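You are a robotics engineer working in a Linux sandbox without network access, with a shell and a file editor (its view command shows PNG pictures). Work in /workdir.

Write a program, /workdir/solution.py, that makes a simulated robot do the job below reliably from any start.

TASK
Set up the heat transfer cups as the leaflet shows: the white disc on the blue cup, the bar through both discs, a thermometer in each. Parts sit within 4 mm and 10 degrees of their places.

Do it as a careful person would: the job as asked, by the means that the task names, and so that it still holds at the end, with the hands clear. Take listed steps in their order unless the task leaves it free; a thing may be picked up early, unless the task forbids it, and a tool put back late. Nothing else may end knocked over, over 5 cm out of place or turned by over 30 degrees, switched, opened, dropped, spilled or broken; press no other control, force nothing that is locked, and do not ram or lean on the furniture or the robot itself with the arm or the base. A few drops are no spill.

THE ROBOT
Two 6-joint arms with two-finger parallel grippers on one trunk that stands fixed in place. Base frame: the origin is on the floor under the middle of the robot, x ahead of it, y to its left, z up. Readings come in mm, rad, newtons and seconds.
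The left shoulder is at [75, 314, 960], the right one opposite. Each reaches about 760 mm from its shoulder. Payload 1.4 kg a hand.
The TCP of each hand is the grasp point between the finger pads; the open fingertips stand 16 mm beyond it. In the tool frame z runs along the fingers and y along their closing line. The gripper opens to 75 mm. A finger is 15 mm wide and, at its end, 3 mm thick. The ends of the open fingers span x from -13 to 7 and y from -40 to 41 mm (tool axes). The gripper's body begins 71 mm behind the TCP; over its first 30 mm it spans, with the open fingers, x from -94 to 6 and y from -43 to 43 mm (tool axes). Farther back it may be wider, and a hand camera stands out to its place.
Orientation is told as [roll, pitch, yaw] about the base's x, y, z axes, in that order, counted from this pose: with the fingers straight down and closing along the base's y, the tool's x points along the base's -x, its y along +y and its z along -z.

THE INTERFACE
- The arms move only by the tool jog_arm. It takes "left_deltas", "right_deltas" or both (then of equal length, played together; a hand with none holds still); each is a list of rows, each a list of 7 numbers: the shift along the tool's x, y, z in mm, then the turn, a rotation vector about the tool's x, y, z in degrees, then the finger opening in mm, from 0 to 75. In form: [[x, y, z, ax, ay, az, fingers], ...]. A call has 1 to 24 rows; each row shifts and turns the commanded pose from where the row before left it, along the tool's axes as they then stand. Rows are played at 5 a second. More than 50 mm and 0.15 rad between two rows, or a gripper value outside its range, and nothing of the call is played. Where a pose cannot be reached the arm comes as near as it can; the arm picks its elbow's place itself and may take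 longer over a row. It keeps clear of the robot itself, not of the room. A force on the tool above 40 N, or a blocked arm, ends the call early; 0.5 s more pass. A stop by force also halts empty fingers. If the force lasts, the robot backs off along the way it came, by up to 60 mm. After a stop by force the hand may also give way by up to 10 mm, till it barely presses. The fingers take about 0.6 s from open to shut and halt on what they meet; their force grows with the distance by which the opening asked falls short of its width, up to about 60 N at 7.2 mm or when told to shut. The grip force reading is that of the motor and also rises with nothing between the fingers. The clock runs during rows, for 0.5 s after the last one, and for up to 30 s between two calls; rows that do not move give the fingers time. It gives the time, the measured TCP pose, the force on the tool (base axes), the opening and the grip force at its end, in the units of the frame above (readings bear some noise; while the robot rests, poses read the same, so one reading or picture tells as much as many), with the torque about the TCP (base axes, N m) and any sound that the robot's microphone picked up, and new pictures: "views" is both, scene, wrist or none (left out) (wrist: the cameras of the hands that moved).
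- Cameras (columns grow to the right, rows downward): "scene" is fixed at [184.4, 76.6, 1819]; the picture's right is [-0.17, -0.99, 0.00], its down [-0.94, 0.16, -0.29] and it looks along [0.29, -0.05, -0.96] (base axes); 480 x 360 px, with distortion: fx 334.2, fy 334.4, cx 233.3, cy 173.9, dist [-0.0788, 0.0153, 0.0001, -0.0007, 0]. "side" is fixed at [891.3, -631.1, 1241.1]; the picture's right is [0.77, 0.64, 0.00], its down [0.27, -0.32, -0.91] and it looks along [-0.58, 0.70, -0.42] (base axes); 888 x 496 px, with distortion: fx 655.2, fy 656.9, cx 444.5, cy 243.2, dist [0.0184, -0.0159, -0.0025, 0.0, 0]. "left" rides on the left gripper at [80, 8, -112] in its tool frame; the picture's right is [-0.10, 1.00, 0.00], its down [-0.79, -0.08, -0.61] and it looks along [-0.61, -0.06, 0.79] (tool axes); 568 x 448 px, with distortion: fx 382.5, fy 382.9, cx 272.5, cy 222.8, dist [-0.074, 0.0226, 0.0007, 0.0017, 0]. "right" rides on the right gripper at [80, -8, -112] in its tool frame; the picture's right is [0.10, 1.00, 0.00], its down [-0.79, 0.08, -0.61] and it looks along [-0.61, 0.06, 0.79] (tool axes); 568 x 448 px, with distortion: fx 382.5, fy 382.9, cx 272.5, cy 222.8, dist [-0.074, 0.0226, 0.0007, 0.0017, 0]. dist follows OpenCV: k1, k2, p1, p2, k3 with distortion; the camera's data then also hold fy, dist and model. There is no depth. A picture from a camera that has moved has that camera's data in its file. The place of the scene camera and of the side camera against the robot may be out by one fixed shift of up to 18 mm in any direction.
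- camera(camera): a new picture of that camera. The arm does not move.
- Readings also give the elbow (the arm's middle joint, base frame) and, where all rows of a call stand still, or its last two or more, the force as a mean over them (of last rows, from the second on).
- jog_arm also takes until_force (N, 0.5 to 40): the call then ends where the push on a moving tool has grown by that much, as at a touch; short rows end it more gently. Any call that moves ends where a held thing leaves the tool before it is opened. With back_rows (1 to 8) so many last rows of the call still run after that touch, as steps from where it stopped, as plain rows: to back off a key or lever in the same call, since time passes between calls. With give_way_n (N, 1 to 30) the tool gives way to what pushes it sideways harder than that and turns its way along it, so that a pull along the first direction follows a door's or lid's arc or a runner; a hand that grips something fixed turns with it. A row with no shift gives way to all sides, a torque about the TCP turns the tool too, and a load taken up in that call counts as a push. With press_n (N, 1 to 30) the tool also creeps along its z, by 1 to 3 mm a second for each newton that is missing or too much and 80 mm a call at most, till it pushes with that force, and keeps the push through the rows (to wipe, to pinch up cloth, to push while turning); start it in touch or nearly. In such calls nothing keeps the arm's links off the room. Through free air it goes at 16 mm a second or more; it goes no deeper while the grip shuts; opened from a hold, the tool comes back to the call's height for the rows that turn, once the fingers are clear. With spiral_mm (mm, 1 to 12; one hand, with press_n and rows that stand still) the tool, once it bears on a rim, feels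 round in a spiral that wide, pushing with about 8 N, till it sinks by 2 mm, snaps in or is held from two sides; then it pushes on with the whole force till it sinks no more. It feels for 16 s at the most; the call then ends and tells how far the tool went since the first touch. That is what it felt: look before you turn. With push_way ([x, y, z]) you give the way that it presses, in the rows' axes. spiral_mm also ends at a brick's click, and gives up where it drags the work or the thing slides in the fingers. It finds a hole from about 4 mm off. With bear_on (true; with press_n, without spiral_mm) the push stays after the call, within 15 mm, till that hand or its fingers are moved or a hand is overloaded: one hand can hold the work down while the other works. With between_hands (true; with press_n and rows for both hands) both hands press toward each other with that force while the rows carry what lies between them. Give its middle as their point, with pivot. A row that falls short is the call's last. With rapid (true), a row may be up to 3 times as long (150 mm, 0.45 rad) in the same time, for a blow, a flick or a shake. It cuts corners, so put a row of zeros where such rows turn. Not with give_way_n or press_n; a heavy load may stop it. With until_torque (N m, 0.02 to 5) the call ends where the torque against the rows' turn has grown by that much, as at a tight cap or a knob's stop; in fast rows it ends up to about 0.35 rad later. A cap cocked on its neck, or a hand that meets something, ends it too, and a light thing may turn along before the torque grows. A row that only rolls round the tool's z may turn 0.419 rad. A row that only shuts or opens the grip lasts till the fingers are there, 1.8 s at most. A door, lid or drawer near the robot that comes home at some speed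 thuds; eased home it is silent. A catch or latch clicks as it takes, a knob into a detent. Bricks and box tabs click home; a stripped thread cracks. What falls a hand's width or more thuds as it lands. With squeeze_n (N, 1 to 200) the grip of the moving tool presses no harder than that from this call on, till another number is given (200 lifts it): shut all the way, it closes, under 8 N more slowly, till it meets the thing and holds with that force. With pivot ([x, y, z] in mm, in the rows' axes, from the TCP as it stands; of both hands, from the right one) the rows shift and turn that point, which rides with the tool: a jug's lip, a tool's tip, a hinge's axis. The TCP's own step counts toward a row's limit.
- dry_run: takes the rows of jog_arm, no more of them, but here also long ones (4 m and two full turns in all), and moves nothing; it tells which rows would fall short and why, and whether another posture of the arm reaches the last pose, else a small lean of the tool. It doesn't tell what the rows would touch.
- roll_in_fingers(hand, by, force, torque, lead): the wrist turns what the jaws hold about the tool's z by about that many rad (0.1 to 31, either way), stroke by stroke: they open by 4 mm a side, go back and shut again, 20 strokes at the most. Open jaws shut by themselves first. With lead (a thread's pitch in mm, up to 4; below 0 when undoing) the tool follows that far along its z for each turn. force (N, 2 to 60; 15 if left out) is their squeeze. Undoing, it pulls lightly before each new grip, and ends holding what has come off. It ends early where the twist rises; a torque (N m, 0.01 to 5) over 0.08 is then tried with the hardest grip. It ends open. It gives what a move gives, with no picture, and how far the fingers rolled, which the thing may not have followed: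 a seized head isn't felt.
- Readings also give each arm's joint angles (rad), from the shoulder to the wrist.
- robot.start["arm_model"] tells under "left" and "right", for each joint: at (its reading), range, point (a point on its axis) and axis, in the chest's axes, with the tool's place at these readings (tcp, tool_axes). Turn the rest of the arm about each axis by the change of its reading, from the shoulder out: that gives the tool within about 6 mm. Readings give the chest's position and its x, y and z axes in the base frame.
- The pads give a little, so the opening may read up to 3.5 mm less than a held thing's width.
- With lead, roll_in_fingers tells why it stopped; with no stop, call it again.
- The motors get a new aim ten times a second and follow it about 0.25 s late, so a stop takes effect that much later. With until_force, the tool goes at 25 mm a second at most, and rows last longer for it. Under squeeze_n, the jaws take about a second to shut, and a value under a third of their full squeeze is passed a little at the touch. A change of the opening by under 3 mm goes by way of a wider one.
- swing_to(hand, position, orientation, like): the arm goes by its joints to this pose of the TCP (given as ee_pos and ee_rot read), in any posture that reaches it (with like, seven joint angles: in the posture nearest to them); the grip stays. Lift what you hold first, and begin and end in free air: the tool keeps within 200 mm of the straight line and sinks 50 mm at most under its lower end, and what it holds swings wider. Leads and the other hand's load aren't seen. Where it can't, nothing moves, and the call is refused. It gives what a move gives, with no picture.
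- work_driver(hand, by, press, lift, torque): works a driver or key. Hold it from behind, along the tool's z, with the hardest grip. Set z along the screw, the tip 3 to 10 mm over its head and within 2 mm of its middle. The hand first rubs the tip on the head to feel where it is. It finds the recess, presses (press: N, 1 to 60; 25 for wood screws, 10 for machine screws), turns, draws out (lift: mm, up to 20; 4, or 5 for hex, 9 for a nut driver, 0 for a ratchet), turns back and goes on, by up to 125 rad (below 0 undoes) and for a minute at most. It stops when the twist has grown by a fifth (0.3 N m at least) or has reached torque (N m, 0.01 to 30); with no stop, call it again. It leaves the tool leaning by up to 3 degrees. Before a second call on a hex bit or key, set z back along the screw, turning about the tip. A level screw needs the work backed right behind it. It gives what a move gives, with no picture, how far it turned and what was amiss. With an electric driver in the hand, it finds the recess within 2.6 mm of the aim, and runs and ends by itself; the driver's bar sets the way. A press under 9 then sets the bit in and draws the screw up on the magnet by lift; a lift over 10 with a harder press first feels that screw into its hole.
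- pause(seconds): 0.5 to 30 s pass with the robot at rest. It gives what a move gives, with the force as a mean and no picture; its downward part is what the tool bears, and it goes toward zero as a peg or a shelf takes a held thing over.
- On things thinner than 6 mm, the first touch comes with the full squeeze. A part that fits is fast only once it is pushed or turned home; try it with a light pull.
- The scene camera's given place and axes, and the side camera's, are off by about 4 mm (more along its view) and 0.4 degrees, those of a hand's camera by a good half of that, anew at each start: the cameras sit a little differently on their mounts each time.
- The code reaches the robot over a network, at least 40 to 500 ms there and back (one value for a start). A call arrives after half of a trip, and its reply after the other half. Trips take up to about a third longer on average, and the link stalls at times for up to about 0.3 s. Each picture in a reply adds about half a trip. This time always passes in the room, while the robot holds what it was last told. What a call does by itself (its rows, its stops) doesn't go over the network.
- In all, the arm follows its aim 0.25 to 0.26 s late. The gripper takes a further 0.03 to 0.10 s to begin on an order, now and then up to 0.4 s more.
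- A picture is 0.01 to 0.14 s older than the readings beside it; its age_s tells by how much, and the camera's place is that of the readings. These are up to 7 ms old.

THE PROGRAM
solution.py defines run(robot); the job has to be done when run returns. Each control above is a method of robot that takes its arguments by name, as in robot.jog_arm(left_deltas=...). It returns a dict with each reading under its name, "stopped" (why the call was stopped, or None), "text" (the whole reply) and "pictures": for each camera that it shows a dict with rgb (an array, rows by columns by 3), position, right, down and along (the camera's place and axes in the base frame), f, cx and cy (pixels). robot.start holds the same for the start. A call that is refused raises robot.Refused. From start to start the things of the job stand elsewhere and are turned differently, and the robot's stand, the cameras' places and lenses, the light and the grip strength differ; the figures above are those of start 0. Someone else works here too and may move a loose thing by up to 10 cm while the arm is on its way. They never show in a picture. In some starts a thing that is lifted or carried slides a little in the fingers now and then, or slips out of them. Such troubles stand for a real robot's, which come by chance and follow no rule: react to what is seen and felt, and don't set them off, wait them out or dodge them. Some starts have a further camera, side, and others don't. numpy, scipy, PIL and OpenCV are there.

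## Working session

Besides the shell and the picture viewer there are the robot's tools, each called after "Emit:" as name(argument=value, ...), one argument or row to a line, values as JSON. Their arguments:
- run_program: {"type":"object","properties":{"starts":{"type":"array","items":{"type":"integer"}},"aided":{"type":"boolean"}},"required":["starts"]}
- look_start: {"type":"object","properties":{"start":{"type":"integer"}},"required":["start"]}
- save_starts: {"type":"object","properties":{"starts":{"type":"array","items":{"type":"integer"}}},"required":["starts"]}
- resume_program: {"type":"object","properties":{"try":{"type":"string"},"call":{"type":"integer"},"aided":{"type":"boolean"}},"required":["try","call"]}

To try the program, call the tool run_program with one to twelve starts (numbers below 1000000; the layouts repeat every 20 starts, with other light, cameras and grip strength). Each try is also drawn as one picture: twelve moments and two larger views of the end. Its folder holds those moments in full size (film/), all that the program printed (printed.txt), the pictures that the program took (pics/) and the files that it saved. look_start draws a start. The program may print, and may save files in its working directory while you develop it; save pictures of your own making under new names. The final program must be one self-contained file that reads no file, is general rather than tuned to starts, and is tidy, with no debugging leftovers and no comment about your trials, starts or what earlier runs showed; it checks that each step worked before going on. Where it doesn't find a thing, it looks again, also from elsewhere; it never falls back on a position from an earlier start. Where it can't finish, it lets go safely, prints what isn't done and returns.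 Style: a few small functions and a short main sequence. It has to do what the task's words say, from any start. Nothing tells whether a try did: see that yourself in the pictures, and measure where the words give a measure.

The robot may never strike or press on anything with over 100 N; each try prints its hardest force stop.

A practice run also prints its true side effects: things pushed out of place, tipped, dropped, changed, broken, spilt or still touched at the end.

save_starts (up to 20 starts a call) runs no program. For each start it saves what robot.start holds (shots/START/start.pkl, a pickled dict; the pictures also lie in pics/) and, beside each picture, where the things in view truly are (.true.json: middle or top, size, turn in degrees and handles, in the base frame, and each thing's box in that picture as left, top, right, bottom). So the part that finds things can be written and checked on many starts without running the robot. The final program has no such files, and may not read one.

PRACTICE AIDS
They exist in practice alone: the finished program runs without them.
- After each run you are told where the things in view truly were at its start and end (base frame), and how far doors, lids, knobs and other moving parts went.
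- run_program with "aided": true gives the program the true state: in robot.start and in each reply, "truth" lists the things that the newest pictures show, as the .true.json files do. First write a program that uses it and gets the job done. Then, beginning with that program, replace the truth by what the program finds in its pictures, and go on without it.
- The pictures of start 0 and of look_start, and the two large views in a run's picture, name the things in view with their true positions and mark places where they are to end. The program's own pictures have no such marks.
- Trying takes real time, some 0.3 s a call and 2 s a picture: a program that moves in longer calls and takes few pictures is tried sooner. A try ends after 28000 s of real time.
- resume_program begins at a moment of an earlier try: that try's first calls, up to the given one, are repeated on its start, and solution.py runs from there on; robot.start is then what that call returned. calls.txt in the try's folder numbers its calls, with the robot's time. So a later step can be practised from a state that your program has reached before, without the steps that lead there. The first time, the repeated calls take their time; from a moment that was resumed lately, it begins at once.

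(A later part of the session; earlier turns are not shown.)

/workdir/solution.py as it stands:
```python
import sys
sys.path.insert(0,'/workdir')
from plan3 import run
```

```bash
cd /workdir && ls && wc -l src/*.py && cat build.sh && cat res.sh && cat devrun.py
```

```text
__pycache__
bak
build.sh
calib.py
core.py
dat.py
dbg.py
devrun.py
ex.py
final.py
kin.py
model.py
mont.py
off.py
pics
plan1.py
plan2.py
plan3.py
res.sh
runs
shots
solution.py
src
start0
t1.py
t10.py
t11.py
t12.py
t2.py
t3.out
t3.py
t4.py
t5.py
t6.py
t7.py
t8.py
t9.py
tr.py
v
  154 src/a_geom.py
  125 src/b_shapes.py
   37 src/c_parts.py
  135 src/d_vision.py
  245 src/e_world.py
  127 src/f_survey.py
   89 src/g_room.py
  114 src/h_arm.py
  158 src/i_look.py
  108 src/j_plan.py
  148 src/k_hands.py
   27 src/m_main.py
 1467 total
#!/bin/sh
cd /workdir; cat src/[a-y]_*.py > core.py; printf '\n\ndef dev(*a): pass\n' >> core.py
cat src/[a-y]_*.py | grep -v '^ *dev(' > final.py
#!/bin/sh
# res.sh RUN STEP [UNTIL]
cat > /workdir/solution.py <<F
import sys
sys.path.insert(0,'/workdir')
import devrun
def run(robot): devrun.run(robot,${1:+resume='/workdir/runs/$1/step$2.pkl',}until=${3:-99})
F
[ -n "$1" ] && grep "STEP $2" /workdir/runs/$1/log.txt; date
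"""development wrapper: logging, overlays, checkpoints"""
import sys,os,pickle,time,traceback
os.environ['OMP_NUM_THREADS']=os.environ['OPENBLAS_NUM_THREADS']='1'
import core
from core import *
from dbg import draw
np.set_printoptions(precision=1,suppress=True,linewidth=170)
LOG=open('log.txt','w',buffering=1)
def say(*a): print(*a,file=LOG)
DEPTHS={}
S=dict(calls=0,n=0,ms=[],t=0,truth=None)
class Spy:
    def __init__(s,r): s.r=r; s.start=r.start; s.Refused=r.Refused
    def __getattr__(s,k):
        f=getattr(s.r,k)
        def g(**kw):
            S['calls']+=1; r=f(**kw); S['t']=r.get('time',S['t'])
            if r.get('truth'): S['truth']=r['truth']
            ex=[l for l in r['text'].split('\n') if l and not l.startswith(('left','right','chest','time','truth'))]
            if (ex and k!='camera' and not r['pictures']) or r.get('stopped') or 'sound' in r['text']: say('  TEXT',S['calls'],r.get('stopped'),ex)
            return r
        return g
class P(pickle.Pickler):
    def persistent_id(s,o): return 'robot' if isinstance(o,Spy) else None
def save(name,obj):
    with open(name,'wb') as f: P(f).dump(obj)
def load(name,robot=None):
    class U(pickle.Unpickler):
        def persistent_load(s,p): return robot
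    return U(open(name,'rb')).load()
def rel(part,seat):
    D=inv(seat.pose())@part.pose(); return f'xyz {(part.pose()-seat.pose())[:3,3]} rot {rotvec(D)/DEG}'
def dev(t,*a):
    if t=='fit': a[0].debug=a[1:]
    elif t=='match': S['ms'].append(a[0])
    elif t=='picture':
        b,pic=a; S['n']+=1; ms=S['ms']; S['ms']=[]
        cv2.imwrite(f'o{S["n"]:03d}.jpg',draw(pic,ms,2)[::-1,::-1] if pic.camera.parent else draw(pic,ms,2,True),[1,88])
        say(f'pic {S["n"]} c{S["calls"]} t{S["t"]:.0f}',getattr(pic.camera.parent,'side','scene'),'|'.join(f'{m.thing.kind} {m.quality:.2f} n{m.count} s{m.surprise:.0f}'+('' if m.convincing() else ' NO') for m in ms if m.count>11))
    elif t=='slot': say(f'  slot {a[0].kind} {a[1]/DEG:.0f} {a[2]:.2f}/{a[3]:.2f}')
    elif t=='label': say('  label',a[0],len(a[1]),np.median(a[1],0) if len(a[1]) else '')
    elif t=='plan':
        part,arm,g,c,direct=a; say(f'PLAN {part.kind} {part.point()} yaw {yaw_of(part.pose())/DEG:.0f} {arm.side} z {g[:3,2]*100} cost {c:.1f}', 'direct' if direct else 'RELAY')
    elif t=='grip':
        arm,part=a; say(f'  grip {part.kind} c{S["calls"]} opening {arm.opening} force',arm.reply[arm.side+'_gripper_force'],'point',apply(inv(arm.pose())@part.pose(),HOLDS[part.kind][0]*Z[None])[0],'offsets',arm.offsets/DEG)
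    elif t=='hover':
        b,arm,part,seat=a; say(f'  hover c{S["calls"]}',rel(part,seat),'sd',np.sqrt(b.world.doubt(part,seat.base).diagonal()[:3])*10,'/10 point',apply(part.local,HOLDS[part.kind][0]*Z[None])[0])
    elif t=='lower':
        arm,part,seat,h=a; say(f'    lower {h:.1f}',rel(part,seat),'F',np.array(arm.reply[arm.side+'_contact_force']))
    elif t=='placed': say('PLACED',a[1].kind,rel(a[1],a[2]),'at',a[1].point())
    elif t=='trial': pass
    elif t=='before': save(f'b{S["n"]+1:03d}.pkl',(a[0],a[1].camera,a[2]))
    else: say(' ',t,*a)
core.dev=dev
def run(robot,resume=None,until=99):
    spy=Spy(robot); t0=time.time(); bench=None
    try:
        if resume:
            bench,steps,first,S['calls']=load(resume,spy); steps=[(p,s2) for (p,s),s2 in zip(steps,[s for _,s in steps])]
            for p,s in steps: s.depth={'sleeve':14,'white cup':54,'blue cup':54}.get(p.kind,DEPTHS.get(p.kind,s.depth))
        else:
            bench=Bench(spy); survey(bench,bench.things[:-3]); bench.places=[t.point() for t in bench.things[1:-3]]; read_label(bench); steps=steps_of(bench); first=0
            say('FOUND',*[f'{t.kind} {t.point()[:2]} {yaw_of(t.pose())/DEG:.0f};' for t in bench.things])
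        for i in range(first,min(until,len(steps))):
            save(f'step{i}.pkl',(bench,steps,i,S['calls'])); say(f'=== STEP {i} after call {S["calls"]} t {S["t"]:.0f} real {time.time()-t0:.0f}')
            fit_part(bench,*steps[i])
        for arm in bench.arms: arm.park()
        print('done')
    except Exception as e:
        say(traceback.format_exc()); print('FAILED',repr(e)); save('fail.pkl',bench)
    print(f'real {time.time()-t0:.0f} cpu {time.process_time():.0f}')
```

```bash
cd /workdir && cat src/a_geom.py src/b_shapes.py src/c_parts.py
```

```text
"""Sets up the heat transfer cups as the leaflet shows, guided by the hand cameras."""
import cv2
import numpy as np
from scipy.linalg import block_diag
from scipy.spatial import ConvexHull
from scipy.spatial.transform import Rotation

X, Y, Z = np.eye(3)
DEG = np.pi / 180
TABLE = 740.0
SIDES = ("left", "right")


class Trouble(Exception):
    """A step did not work out."""


# ---------------------------------------------------------------- poses

def rot(vector):
    return Rotation.from_rotvec(vector).as_matrix()


def rotvec(matrix):
    return Rotation.from_matrix(matrix[..., :3, :3]).as_rotvec()


def pose(turn=np.eye(3), place=(0, 0, 0)):
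    """4x4 pose(s) from rotation matrices and positions; both broadcast."""
    place = np.asarray(place, float)
    out = np.zeros(np.broadcast_shapes(turn.shape[:-2], place.shape[:-1]) + (4, 4))
    out[..., :3, :3], out[..., :3, 3], out[..., 3, 3] = turn, place, 1
    return out


def about(axis, angle):
    angle = np.asarray(angle, float)
    return rot(angle.reshape(-1, 1) * axis).reshape(angle.shape + (3, 3))


def upright(x, y, z, yaw=0.0):
    return pose(about(Z, yaw), np.stack(np.broadcast_arrays(x, y, z), -1))


def shifted(frame, shift):
    return pose(place=shift) @ frame


def inv(frame):
    return np.linalg.inv(frame)


def apply(frame, points):
    return points @ np.swapaxes(frame[..., :3, :3], -1, -2) + frame[..., None, :3, 3]


def unit(vector):
    return vector / np.maximum(np.linalg.norm(vector, axis=-1, keepdims=True), 1e-9)


def wrap(angle):
    return (angle + np.pi) % (2 * np.pi) - np.pi


def yaw_of(frame):
    return np.arctan2(frame[1, 0], frame[0, 0])


def tilt_of(frame):
    return np.arccos(np.clip(frame[2, 2], -1, 1))


def twisted(frame, twist):
    return frame @ pose(rot(twist[3:]), twist[:3])


def adjoint(frame):
    """Carries a twist (shift, turn) given in the frame into the frame's parent."""
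    turn, lever = frame[:3, :3], np.cross(frame[:3, 3], frame[:3, :3].T).T
    return np.block([[turn, lever], [np.zeros((3, 3)), turn]])


def between(start, end, count):
    """Evenly spaced poses after start, up to end."""
    shares = np.arange(1, count + 1)[:, None] / count
    return pose(start[:3, :3] @ rot(shares * rotvec(inv(start) @ end)), start[:3, 3] + shares * (end - start)[:3, 3])


def spread(shift, turn):
    """Standard deviations of a twist from mm and degrees, each one number or three."""
    return np.r_[np.ones(3) * shift, np.ones(3) * turn * DEG]


# ---------------------------------------------------------------- the arms

BASES = {"left": np.array([60.0, 300, 960]), "right": np.array([60.0, -300, 960])}
LIMITS = np.array([[-2.5, 2.5], [-1.536, 2.059], [0.28, 3.054], [-1.536, 1.536],
                   [-1.536, 1.536], [-2.059, 2.059]])
SHOULDER, UPPER, FORE, WRIST, PALM = 20.0, 264.0, np.array([245.0, 0, 60]), 74.0, np.array([44.0, 0, 166.3])
FINGERS_DOWN = np.diag([-1.0, 1, -1])


def links(side, q):
    """Poses of the six joints' links and of the tool."""
    q = np.moveaxis(np.asarray(q), -1, 0)
    steps = [pose(about(Z, q[0]), BASES[side]), pose(about(Y, q[1]), SHOULDER * X),
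             pose(about(Y, q[2] - np.pi / 2), UPPER * Z), pose(about(Y, q[3]), FORE),
             pose(about(Z, q[4]), WRIST * X), pose(about(Y, np.pi / 2) @ about(Z, q[5])), pose(place=PALM)]
    for i in range(1, 7):
        steps[i] = steps[i - 1] @ steps[i]
    return steps


def forward(side, q):
    return links(side, q)[-1]


def joint_twists(side, q):
    """The base-frame twist that each joint causes, as columns."""
    return np.array([adjoint(link)[:, axis] for link, axis in zip(links(side, q), (5, 4, 4, 4, 5, 5))]).T


def inverse(side, tool):
    """Joint angles for tool pose(s); NaN where the arm is too short."""
    x, y, z = (tool[..., :3, i] for i in range(3))
    wrist = tool[..., :3, 3] - PALM[0] * x - PALM[2] * z - BASES[side]
    heading = np.arctan2(wrist[..., 1], wrist[..., 0])
    c, s = np.cos(heading), np.sin(heading)
    dip = wrap(np.arctan2(-z[..., 2], z[..., 0] * c + z[..., 1] * s) - np.pi / 2) + np.pi / 2
    out = np.hypot(wrist[..., 0], wrist[..., 1]) - SHOULDER - WRIST * np.cos(dip)
    up, fore = wrist[..., 2] + WRIST * np.sin(dip), np.linalg.norm(FORE)
    cosine = (out ** 2 + up ** 2 - UPPER ** 2 - fore ** 2) / (2 * UPPER * fore)
    bend = np.where(cosine < 1, np.arccos(np.clip(cosine, -1, 1)), np.nan)
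    shoulder = np.arctan2(out, up) - np.arctan2(fore * np.sin(bend), UPPER + fore * np.cos(bend))
    elbow = bend + np.arctan2(FORE[2], FORE[0])
    under = -np.stack([np.sin(dip) * c, np.sin(dip) * s, np.cos(dip)], -1)
    swing = np.arcsin(np.clip(z[..., 1] * c - z[..., 0] * s, -1, 1))
    roll = np.arctan2(-(under * y).sum(-1), (under * x).sum(-1))
    return np.stack([heading, shoulder, elbow, dip + np.pi / 2 - shoulder - elbow, swing, roll], -1)


def read_joints(reply, side):
    turn = Rotation.from_euler("xyz", reply[side + "_ee_rot"]).as_matrix()
    return inverse(side, pose(turn @ FINGERS_DOWN, reply[side + "_ee_pos"]))


def slack(q):
    """How far the joints are from their nearest limit (negative when out of reach)."""
    return np.nan_to_num(np.minimum(q - LIMITS[:, 0], LIMITS[:, 1] - q), nan=-1.0).min(-1)


def hand_turn(yaw, pitch, roll=0.0):
    """The tool's axes: from fingers down, leaning forward by pitch and sideways by roll."""
    return about(Z, yaw) @ about(X, roll) @ about(Y, -np.asarray(pitch)) @ FINGERS_DOWN


# ---------------------------------------------------------------- shapes

# How an edge looks from outside to inside: weights of brightness and of red minus blue.
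ANY, LIGHT, DARK, WOOD, BLUE = (0, 0), (1, 0), (-1, 0), (0, 1), (0, -1)
FACETS = 18


def convex(corners):
    """Face planes (n, d) of a convex solid, repeated to a common number."""
    planes = np.unique(ConvexHull(corners).equations.round(5), axis=0)
    return np.resize(planes, (FACETS, 4))


def edge_rows(points, along, inward, look):
    return np.hstack([np.broadcast_to(a, (len(points), n))
                      for a, n in ((points, 3), (along, 3), (inward, 3), (look, 2))])


def moved_edges(frame, edges):
    return np.hstack([apply(frame, edges[:, :3]), edges[:, 3:6] @ frame[:3, :3].T, edges[:, 6:9] @ frame[:3, :3].T, edges[:, 9:]])


def line(start, end, step):
    count = max(2, int(np.linalg.norm(end - start) / step))
    return start + np.outer((np.arange(count) + 0.5) / count, end - start)


def circle(axis, radius, step):
    """Unit vectors all round an axis."""
    angle = np.linspace(0, 2 * np.pi, max(12, int(2 * np.pi * radius / step)), endpoint=False)
    first = unit(np.cross(axis, Y))
    return np.outer(np.cos(angle), first) + np.outer(np.sin(angle), np.cross(axis, first))


def corner_edges(points, cap, wall, eye, looks):
    """Edges where a cap and a wall meet; looks: of the cap's outline, the wall's and the crease."""
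    sight = eye - points
    cap, wall = np.broadcast_to(cap, points.shape), np.broadcast_to(wall, points.shape)
    sees_cap, sees_wall = (sight * cap).sum(1) > 0, (sight * wall).sum(1) > 0
    cases = (sees_cap & ~sees_wall, -wall), (sees_wall & ~sees_cap, -cap), (sees_cap & sees_wall, -wall)
    return [edge_rows(points, np.cross(cap, wall), inward, look)[seen]
            for (seen, inward), look in zip(cases, looks) if look is not None]


class Tube:
    """A solid cylinder from start to end; caps: the looks of its two rims, which are rounded by bevel."""

    def __init__(self, start, end, radius, look=None, caps=((), ()), bevel=0.0):
        self.start, self.end, self.radius = np.array(start, float), np.array(end, float), radius
        self.axis, self.look, self.caps, self.bevel = unit(self.end - self.start), look, caps, bevel
        rim = (radius - bevel) * circle(self.axis, 16.5, 2 * np.pi)
        self.corners = np.vstack([self.start + rim, self.end + rim])

    def edges(self, eye, step):
        radial, rows = circle(self.axis, self.radius, step), []
        for centre, cap, looks in zip((self.start, self.end), (-self.axis, self.axis), self.caps):
            rows += corner_edges(centre + self.radius * radial - self.bevel * (radial + cap), cap, radial, eye, looks)
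        away = eye - self.start - self.axis * ((eye - self.start) @ self.axis)
        graze = np.arccos(min(1.0, self.radius / np.linalg.norm(away)))
        for sign in (1, -1) if self.look is not None else ():
            out = rot(sign * graze * self.axis) @ unit(away)
            rows.append(edge_rows(line(self.start, self.end, step) + self.radius * out, self.axis, -out, self.look))
        return rows


class Box:
    """A solid box between two corners; caps: its ends that have edges; crease: the look of the top against the walls."""

    def __init__(self, low, high, look=None, crease=None, caps=(Z, -Z)):
        self.centre, self.half = np.add(low, high) / 2, np.subtract(high, low) / 2
        self.look, self.crease, self.caps = look, crease, caps
        self.corners = self.centre + self.half * (2 * np.indices((2, 2, 2)).reshape(3, -1)[::-1].T - 1)

    def edges(self, eye, step):
        rows = []
        for cap, wall in [(c, w) for c in self.caps for w in (X, -X, Y, -Y)] + [(c, w) for c in (X, -X) for w in (Y, -Y)]:
            middle, half = self.centre + self.half * (cap + wall), self.half * np.cross(cap, wall)
            looks = self.look, self.look, self.crease if cap[2] > 0 else None
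            rows += corner_edges(line(middle - half, middle + half, step), cap, wall, eye, looks)
        return rows


class Mouth:
    """A round (size: radius) or oblong (size: half sides) opening in a top face, with a chamfer."""
    corners = None

    def __init__(self, centre, size, chamfer, look=DARK):
        self.centre, self.size, self.chamfer, self.look = np.array(centre, float), size, chamfer, look

    def edges(self, eye, step):
        if eye[2] < self.centre[2] + 0.25 * np.linalg.norm(eye - self.centre):
            return []
        if np.isscalar(self.size):
            outs = circle(Z, self.size, step / 2 if self.size < 10 else step)
            points = self.centre + self.size * outs
        else:
            half = np.r_[self.size, 0]
            sides = [(line(-half * along, half * along, step / 2) + half * out, out) for out, along in ((X, Y), (-X, Y), (Y, X), (-Y, X))]
            points, outs = self.centre + np.vstack([p for p, _ in sides]), np.vstack([0 * p + out for p, out in sides])
        seeming = np.minimum(((eye - points) * outs).sum(1, keepdims=True) / (eye - points)[:, 2:], 1)
        return [edge_rows(points + self.chamfer * seeming * outs, np.cross(Z, outs), -outs, self.look)]


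class Placed:
    """A shape under an affine map."""

    def __init__(self, shape, matrix):
        self.shape, self.matrix, self.corners = shape, matrix, apply(matrix, shape.corners)

    def edges(self, eye, step):
        return [moved_edges(self.matrix, rows) for rows in self.shape.edges(apply(inv(self.matrix), eye[None])[0], step)]


class Sheet:
    """A leaning sheet with these four corners; the room beneath it counts as solid."""

    def __init__(self, outline, look):
        self.outline, self.look = np.array(outline, float), look
        self.corners = np.vstack([self.outline, self.outline * (1, 1, 0)])

    def edges(self, eye, step):
        return [edge_rows(line(start, end, step), unit(end - start), unit(self.outline.mean(0) - (start + end) / 2), self.look)
                for start, end in zip(self.outline, np.roll(self.outline, 1, axis=0))]


# ---------------------------------------------------------------- the kit, each thing from the middle of its foot

WELLS = np.array([(-55, 0, 24), (55, 0, 24)])
SLOT, HOLE = np.array([9, 0, 19]), np.array([-10, 0, 19])
LEG, BLOCK_HOLE, RACK_FLOOR = 46, 32, 8


def disc_shape(look, crease):
    return [Tube(7.85 * Z, 19 * Z, 28.9, look, ((None, look), (look, None, crease)), 0.15),
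            Tube(0 * Z, 7.85 * Z, 20), Mouth(SLOT, (3.2, 8.75), 0.7), Mouth(HOLE, 3.8, 0.7)]


def bar_shape():
    bend = Box((18.5, -8, -3.5), (23.5, 8, 3.5), ANY, caps=())
    side = [Box((LEG - 2.5, -8, 0), (LEG + 2.5, 8, 97.7), ANY, caps=(-Z,))]
    side += [Placed(bend, pose(about(Y, -angle * DEG), (LEG - 21, 0, 97.7))) for angle in (10, 30, 50)]
    wrapping = Tube(-30 * X, 30 * X, 13.3, ANY, ((ANY, ANY), (ANY, ANY)), 0.8)
    return ([Placed(piece, upright(0, 0, 0, yaw)) for piece in side for yaw in (0, np.pi)]
            + [Placed(wrapping, pose(np.diag([1, 1, 0.74]), 118.7 * Z))])


SHAPES = {
    "holder": [Box((-110, -48.15, 2.7), (110, 48.15, 24), WOOD, LIGHT)] + [Mouth(well, 30.75, 2) for well in WELLS],
    "sleeve": [Tube(0 * Z, 60 * Z, 30.05, ANY, ((None, ANY), (ANY, None, LIGHT))), Mouth(60 * Z, 25.6, 0)],
    "white cup": [Tube(0 * Z, 75 * Z, 24.6, LIGHT, ((None, LIGHT), (LIGHT, None, LIGHT)), 0.15), Mouth(75 * Z, 21.1, 0.8)],
    "blue cup": [Tube(0 * Z, 75 * Z, 24.6, BLUE, ((None, BLUE), (BLUE,)), 0.15), Mouth(75 * Z, 22.2, 0, WOOD)],
    "white disc": disc_shape(LIGHT, LIGHT),
    "black disc": disc_shape(DARK, None),
    "bar": bar_shape(),
    "thermometer": [Tube(10 * Z, 199 * Z, 3.65, ANY, ((), (ANY, ANY))), Tube(0 * Z, 10 * Z, 2.5, WOOD, ((WOOD, WOOD), ())),
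                    Tube(151 * Z, 161 * Z, 7.3, DARK, ((DARK, DARK), (DARK, DARK)))],
    "stand": [Box((-62, -28, 0), (62, 28, 29.6), WOOD, LIGHT)],
    "block": [Box((-28, -55, 0), (28, 55, 44.7), WOOD, LIGHT)],
    "leaflet": [Sheet([(-210, -96, 2), (210, -96, 2), (210, 94, 265), (-210, 94, 265)], LIGHT)],
}
```

```bash
cd /workdir && cat src/d_vision.py src/e_world.py
```

```text
def solids_of(parts):
    return np.array([convex(part.corners) for part in parts if part.corners is not None])


def moved_solids(frame, solids):
    return solids @ inv(frame)


FINGER = np.array([(x, y, z) for x, thick, z in ((9, 4, 17), (-13, 4, 17), (11, 27, -56), (11, 27, -71), (-94, 12, -56), (-94, 12, -71))
                   for y in (-1, thick)], float)
FINGER_SOLIDS = [convex(FINGER * (1, sign, 1)) for sign in (1, -1)]
PALM_SOLIDS = solids_of([Box((-96, -52, -101), (10, 52, -62)), Tube((-44, 0, -200), (-44, 0, -100), 34)])


def hand_solids(opening):
    fingers = [moved_solids(pose(place=sign * opening / 2 * Y), solid) for sign, solid in zip((1, -1), FINGER_SOLIDS)]
    return np.concatenate([fingers, PALM_SOLIDS])


def hidden(points, eyes, solids):
    """Which points lie in or behind one of the solids, seen from the eye or eyes."""
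    points, eyes = np.broadcast_arrays(points, eyes)
    ends, starts = (np.c_[a.reshape(-1, 3), np.ones(a.size // 3)].T for a in (points, eyes))
    out = np.zeros(ends.shape[1], bool)
    for solid in solids + (0, 0, 0, 0.6):
        near, far = solid @ starts, solid @ ends
        maybe = ~((near > 0) & (far > 0)).any(0)
        if maybe.any():
            near, slope = near[:, maybe], (far - near)[:, maybe] + 1e-9
            out[maybe] |= np.where(slope < 0, -near / slope, 0).max(0) < np.where(slope > 0, -near / slope, 1).min(0).clip(max=1)
    return out.reshape(points.shape[:-1])


# ---------------------------------------------------------------- pictures

PAD = 200


def camera_pose(data):
    axes = np.array([data["right"], data["down"], data["along"]]).T
    return pose(Rotation.from_matrix(axes).as_matrix(), data["position"])


class Picture:
    """One camera picture with its lens and its brightness and colour gradients."""

    def __init__(self, data, camera):
        self.rgb, self.camera = np.asarray(data["rgb"], np.float32), camera
        self.size = np.array(self.rgb.shape[1::-1])
        self.focal = np.array([data["f"], data.get("fy", data["f"])])
        self.centre = np.array([data["cx"], data["cy"]])
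        self.dist = np.array(data.get("dist", np.zeros(5)))
        smooth = cv2.GaussianBlur(self.rgb, (0, 0), 0.9)
        tone = smooth / np.median(smooth, axis=(0, 1)) * np.median(smooth)
        layers = smooth.mean(2), 0.6 * (tone[..., 0] - tone[..., 2])
        self.slopes = np.dstack([cv2.Sobel(a, cv2.CV_32F, 1 - k, k) / 8 for a in layers for k in (0, 1)])
        self.noise = 0.6 + 1.5 * np.median(np.linalg.norm(self.slopes, axis=2))
        self.covered = np.zeros(self.size[::-1], bool)
        self.maps = {}

    def project(self, points):
        """Pixels of points given in the camera's frame."""
        x, y = np.moveaxis(np.clip(points[..., :2] / np.maximum(points[..., 2:], 1), -1.3, 1.3), -1, 0)
        k1, k2, p1, p2, k3 = self.dist
        r2 = x * x + y * y
        gain = 1 + r2 * (k1 + r2 * (k2 + r2 * k3)) + 2 * p1 * y + 2 * p2 * x
        return np.stack([x * gain + p2 * r2, y * gain + p1 * r2], -1) * self.focal + self.centre

    def inside(self, pixels, border=3):
        return ((pixels > border) & (pixels < self.size - 1 - border)).all(-1)

    def outline(self, edges):
        """Pixels and inward normals of edges given in the camera's frame."""
        pixels = self.project(edges[:, :3])
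        along, inward = (self.project(edges[:, :3] + 0.1 * edges[:, k:k + 3]) - pixels for k in (3, 6))
        normals = unit(along[:, ::-1] * (1, -1))
        return pixels, normals * np.sign((normals * inward).sum(1, keepdims=True) + 1e-12)

    def cover(self, solids):
        """Notes the pixels that are filled by these solids."""
        rows, columns = np.mgrid[2:self.size[1]:4, 2:self.size[0]:4]
        rays = (np.c_[columns.ravel(), rows.ravel()] - self.centre) / self.focal
        rays *= 1 - self.dist[0] * (rays ** 2).sum(1, keepdims=True)
        view = self.camera.pose()
        mask = hidden(apply(view, 2000 * np.c_[rays, np.ones(len(rays))]), view[:3, 3], solids).reshape(rows.shape)
        self.covered |= cv2.resize(mask.astype(np.uint8), tuple(self.size), interpolation=cv2.INTER_NEAREST) > 0

    def colours(self, points):
        """The colours at those of these points that are in view."""
        pixels = self.project(apply(inv(self.camera.pose()), points))
        columns, rows = np.round(pixels[self.inside(pixels)]).astype(int).T
        return self.rgb[rows, columns][~self.covered[rows, columns]]

    def response(self, slopes, normals, looks):
        """Edge strength across the normals, and its merit from 0 to 1."""
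        across = slopes[..., ::2] * normals[..., :1] + slopes[..., 1::2] * normals[..., 1:]
        power, signed = slopes[..., ::2] ** 2 + slopes[..., 1::2] ** 2, looks.any(-1)
        strength = np.where(signed, (across * looks).sum(-1), np.linalg.norm(across, axis=-1))
        power = np.where(signed, (power * looks ** 2).sum(-1), power.sum(-1))
        return strength, (strength.clip(0) ** 2 / (power + 1e-6)) ** 3 * power / (power + self.noise ** 2)

    def trace(self, pixels, normals, looks, reach):
        """For each point, the offset along its normal to the likeliest edge, and that edge's merit."""
        steps = np.arange(-reach - 0.5, reach + 0.6, 0.5)
        spots = pixels[:, None] + steps[:, None] * normals[:, None]
        tangents = normals[:, None, ::-1] * (1, -1)
        slopes = sum(cv2.remap(self.slopes, (spots + t * tangents).astype(np.float32), None, cv2.INTER_CUBIC)
                     for t in (-1.5, 0, 1.5)) / 3
        strength, merit = self.response(slopes, normals[:, None], looks[:, None])
        before, here, after = strength[:, :-2], strength[:, 1:-1], strength[:, 2:]
        offsets = steps[1:-1] + (0.25 * (before - after) / np.minimum(before - 2 * here + after, -1e-6)).clip(-0.5, 0.5)
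        merit = np.where((here >= before) & (here > after), merit[:, 1:-1], 0)
        liking = merit * np.abs(here) ** 0.3 * np.exp(-(steps[1:-1] / reach) ** 2)
        best = np.arange(len(pixels)), liking.argmax(1)
        return offsets[best], merit[best]

    def merit_map(self, look, sector):
        """Half-size map of nearby edges with this look and direction, with a wide neutral border."""
        if (look, sector) not in self.maps:
            normal = np.array([np.cos(sector * np.pi / 8), np.sin(sector * np.pi / 8)], np.float32)
            merit = self.response(self.slopes[::2, ::2], normal, np.array(look, np.float32))[1]
            merit = cv2.GaussianBlur(cv2.dilate(merit, np.ones((2, 2))), (0, 0), 0.9)
            merit -= 0.7 * cv2.blur(merit, (15, 15))
            merit[self.covered[::2, ::2]] = 0.15
            self.maps[look, sector] = np.pad(merit, PAD, constant_values=0.15)
        return self.maps[look, sector]

    def shift_scores(self, pixels, normals, looks, reach):
        """The outline's mean merit for every shift of up to twice reach pixels, in steps of two."""
        sectors = np.round(np.arctan2(normals[:, 1], normals[:, 0]) * 8 / np.pi).astype(int) % 16
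        cells = np.clip(np.round(pixels / 2 + 0.5), reach - PAD, self.size // 2 + PAD - reach - 1).astype(int) + PAD
        return sum(self.merit_map(tuple(look), sector)[y - reach:y + reach + 1, x - reach:x + reach + 1]
                   for (x, y), sector, look in zip(cells, sectors, looks)) / len(cells)


# ---------------------------------------------------------------- the estimate

class Frame:
    """A pose relative to a parent frame; its six unknown corrections are part of one Kalman state."""

    def __init__(self, world, parent, local, sigma, kind=None):
        self.parent, self.local, self.kind = parent, local, kind
        self.span = slice(len(world.cov), len(world.cov) + 6)
        world.cov = np.pad(world.cov, (0, 6))
        world.frames.append(self)
        world.loosen(self, sigma)

    def pose(self, state=None):
        local = self.local if state is None else twisted(self.local, state[self.span])
        return local if self.parent is None else self.parent.pose(state) @ local

    def twists(self, state):
        """How the frame's base-frame twist depends on the state."""
        out = np.zeros((6, len(state))) if self.parent is None else self.parent.twists(state)
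        out[:, self.span] = adjoint(self.pose(state))
        return out

    def correct(self, state):
        self.local = twisted(self.local, state[self.span])

    def solids(self, state=None):
        return moved_solids(self.pose(state), SOLIDS[self.kind])

    def root(self):
        return self.parent.root() if self.parent is not None and self.parent.kind else self

    def point(self, local=(0, 0, 0)):
        return apply(self.pose(), np.array([local], float))[0]


class Hand(Frame):
    """A hand, whose corrections are offsets of its arm's joint readings."""

    def __init__(self, world, side, sigma):
        super().__init__(world, None, None, sigma)
        self.side, self.joints, self.offsets, self.opening = side, np.zeros(6), np.zeros(6), 75.0

    def angles(self, state=None):
        return self.joints + self.offsets + (0 if state is None else state[self.span])

    def pose(self, state=None):
        return forward(self.side, self.angles(state))

    def twists(self, state):
        out = np.zeros((6, len(state)))
        out[:, self.span] = joint_twists(self.side, self.angles(state))
        return out

    def correct(self, state):
        self.offsets = self.offsets + state[self.span]

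    def solids(self, state=None):
        return arm_solids(self.side, self.angles(state), self.opening)


SOLIDS = {kind: solids_of(parts) for kind, parts in SHAPES.items()}
MIDDLES = {kind: parts[0].corners.mean(0) * Z for kind, parts in SHAPES.items()}
PIXEL_NOISE = 0.8


def split_like(rows, parts):
    return np.split(rows, np.cumsum([len(part) for part in parts])[:-1])


class Match:
    """The edges of some things fitted to a picture; each thing may stray a little from the state, as models are not exact."""

    def __init__(self, world, picture, things, state=None):
        self.world, self.picture, self.things = world, picture, list(things)
        self.state = np.zeros(len(world.cov)) if state is None else state
        self.strays, self.surprise = np.zeros((len(things), 6)), 0.0
        self.scores, self.counts = np.zeros((2, len(things)))
        self.relate()
        self.leeway = block_diag(*map(self.stray_doubt, self.things, self.relatives))

    def relate(self):
        camera, places = self.picture.camera, [thing.pose(self.state) for thing in self.things]
        view, twists = inv(camera.pose(self.state)), camera.twists(self.state)
        self.relatives = [twisted(view @ place, stray) for place, stray in zip(places, self.strays)]
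        self.link = np.vstack([adjoint(inv(place)) @ (thing.twists(self.state) - twists) for thing, place in zip(self.things, places)])

    @staticmethod
    def stray_doubt(thing, relative):
        middle = MIDDLES[thing.kind]
        root = np.c_[adjoint(pose(place=middle)) * spread(0.15, 0.25), np.r_[0.004 * (inv(relative)[:3, 3] - middle), 0, 0, 0]]
        return root @ root.T

    def prior(self):
        return self.link @ self.world.cov @ self.link.T + self.leeway

    def visible_edges(self, spacing=4.0, past_hand=False):
        """For each thing, the edges that the camera can see, in the thing's frame."""
        hand, edges = self.picture.camera.parent, []
        solids = [self.world.solids([hand, *self.things], self.state) @ self.picture.camera.pose(self.state)]
        if hand is not None and not past_hand:
            solids.append(hand_solids(hand.opening) @ self.picture.camera.local)
        for thing, relative in zip(self.things, self.relatives):
            eye = inv(relative)[:3, 3]
            step = spacing * np.linalg.norm(eye - MIDDLES[thing.kind]) / self.picture.focal[0]
            edges.append(np.vstack([rows for part in SHAPES[thing.kind] for rows in part.edges(eye, step)]))
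            solids.append(moved_solids(relative, SOLIDS[thing.kind]))
        points = np.vstack([apply(relative, rows[:, :3]) for relative, rows in zip(self.relatives, edges)])
        shown = (points[:, 2] > 30) & self.picture.inside(self.picture.project(points), -60 if past_hand else 3)
        shown[shown] = ~hidden(points[shown], np.zeros(3), np.concatenate(solids))
        return [rows[keep] for rows, keep in zip(edges, split_like(shown, edges))]

    def outline(self, edges, twists=None):
        relatives = self.relatives if twists is None else map(twisted, self.relatives, twists.reshape(-1, 6))
        return self.picture.outline(np.vstack([moved_edges(relative, rows) for relative, rows in zip(relatives, edges)]))

    def sensitivity(self, edges, pixels, normals):
        """Pixels moved along the normals for each part of each thing's twist."""
        moves = [self.outline(edges, np.tile(0.1 * axis, len(edges)))[0] - pixels for axis in np.eye(6)[:3]]
        rates = 10 * np.stack([(move * normals).sum(1) for move in moves], 1)
        rates = np.hstack([rates, np.cross(np.vstack(edges)[:, :3], rates)])
        return block_diag(*split_like(rates, edges))

    def solve(self, rates, offsets, weights, scale):
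        """One robust Gauss-Newton step against the prior."""
        prior, wanted, misses = self.prior(), offsets + rates @ (self.link @ self.state + self.strays.ravel()), offsets
        for _ in range(4):
            weighted = rates.T * weights / (1 + (misses / scale) ** 2) ** 2
            self.information = weighted @ rates
            pull = np.linalg.solve(np.eye(len(prior)) + self.information @ prior, weighted @ wanted)
            misses = wanted - rates @ prior @ pull
        self.state, self.strays = self.world.cov @ self.link.T @ pull, (self.leeway @ pull).reshape(-1, 6)
        self.surprise = pull @ prior @ pull
        self.relate()

    def refine(self, reaches=(5, 4, 3, 2, 2)):
        for reach in reaches:
            edges = self.visible_edges()
            self.counts, self.scores = np.array([len(rows) for rows in edges]), np.zeros(len(edges))
            if self.counts.sum() < 12:
                break
            pixels, normals = self.outline(edges)
            offsets, merit = self.picture.trace(pixels, normals, np.vstack(edges)[:, 9:], reach)
            self.scores = np.array([part.sum() for part in split_like(merit / (1 + (offsets / 1.2) ** 4), edges)])
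            dev("fit", self, edges, pixels, normals, offsets, merit)
            self.solve(self.sensitivity(edges, pixels, normals), offsets, merit / PIXEL_NOISE ** 2, 0.6 * reach)
        return self

    def guesses(self, rng):
        """The best few fits among poses drawn from the prior and shifted over the picture."""
        edges = self.visible_edges(6.0, past_hand=True)
        count = sum(map(len, edges))
        if count < 8:
            return []
        edges = [rows[::count // 130 + 1] for rows in edges]
        draws = rng.multivariate_normal(np.zeros(len(self.link)), self.prior(), 40, method="eigh") * np.r_[0, np.full(39, 1.3)][:, None]
        outlines = [self.outline(edges, draw) for draw in draws]
        middles = np.array([pixels.mean(0) for pixels, _ in outlines])
        if np.std([pixels for pixels, _ in outlines], axis=0).max() < 1.8:
            return []
        scatter = np.cov((middles - middles[0]).T) + 9 * np.eye(2)
        reach = int(np.clip(1.5 * np.sqrt(scatter.diagonal().max()), 4, PAD / 2 - 1))
        grid = 2.0 * np.moveaxis(np.mgrid[-reach:reach + 1, -reach:reach + 1][::-1], 0, -1)
        penalty = 0.01 * ((grid @ inv(scatter)) * grid).sum(-1)
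        scores = np.array([self.picture.shift_scores(pixels - middle + middles[0], normals, np.vstack(edges)[:, 9:], reach)
                           for (pixels, normals), middle in zip(outlines, middles)]) - penalty
        found = []
        for _ in range(4):
            best, row, column = np.unravel_index(scores.argmax(), scores.shape)
            scores[:, max(row - 2, 0):row + 3, max(column - 2, 0):column + 3] = -1
            target = outlines[best][0] - middles[best] + middles[0] + grid[row, column]
            guess = Match(self.world, self.picture, self.things)
            for _ in range(2):
                pixels, normals = guess.outline(edges)
                guess.solve(guess.sensitivity(edges, pixels, normals), ((target - pixels) * normals).sum(1), 0.3, 1e4)
            found.append(guess.refine())
        return found

    def worth(self):
        return self.scores.sum() / (self.counts.sum() + 15) - 0.004 * self.surprise / len(self.things) ** 0.5

    def seen(self):
        """The things that fit, if the whole does."""
        fits = zip(self.things, self.scores / (self.counts + 12))
        return [thing for thing, share in fits if share > 0.36] if self.worth() > 0.33 else []


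class World:
    """Where hands, cameras and things are, with one covariance for all of them."""

    def __init__(self):
        self.frames, self.cov = [], np.zeros((0, 0))
        self.rng = np.random.default_rng(0)

    def solids(self, but=(), state=None):
        frames = [frame for frame in self.frames if (frame.kind or isinstance(frame, Hand)) and frame not in but]
        return np.concatenate([STAND_SOLIDS] + [frame.solids(state) for frame in frames])

    def loosen(self, frame, sigma, axes=np.eye(4)):
        """Adds doubt to a frame's pose; sigma holds in the given axes of that frame."""
        root = adjoint(axes) * sigma
        self.cov[frame.span, frame.span] += root @ root.T

    def settle(self, frame, parent, place, sigma, axes=np.eye(4)):
        """Gives a frame a new parent and pose and forgets what was known of it."""
        frame.parent, frame.local = parent, place if parent is None else inv(parent.pose()) @ place
        self.cov[frame.span], self.cov[:, frame.span] = 0, 0
        self.loosen(frame, sigma, axes)

    def turn(self, frame, angle):
        """Turns a frame about its own z."""
        change = upright(0, 0, 0, angle)
        frame.local = frame.local @ change
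        self.cov[frame.span] = adjoint(inv(change)) @ self.cov[frame.span]
        self.cov[:, frame.span] = self.cov[:, frame.span] @ adjoint(inv(change)).T

    def doubt(self, frame, other):
        """The covariance of a frame's twist against another frame, in its own axes."""
        state = np.zeros(len(self.cov))
        link = adjoint(inv(frame.pose())) @ (frame.twists(state) - other.twists(state))
        return link @ self.cov @ link.T

    def search(self, picture, things):
        start = Match(self, picture, things)
        return max(start.guesses(self.rng) + [start.refine()], key=Match.worth)

    def accept(self, match):
        cross = self.cov @ match.link.T
        gain = np.linalg.solve(np.eye(len(match.link)) + match.information @ match.prior(), match.information)
        self.cov = self.cov - cross @ gain @ cross.T
        self.cov = (self.cov + self.cov.T) / 2
        for frame in self.frames:
            frame.correct(match.state)
        dev("match", match)

    def see(self, picture, things):
        """Fits things to a picture as one group, then those that are left over singly; gives those that fit."""
        match = self.search(picture, things)
        seen = match.seen()
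        if seen:
            self.accept(match if seen == things else Match(self, picture, seen, match.state).refine((2, 2)))
        else:
            dev("miss", match)
        return seen + [thing for thing in things if len(things) > 1 and thing not in seen and self.see(picture, [thing])]
```

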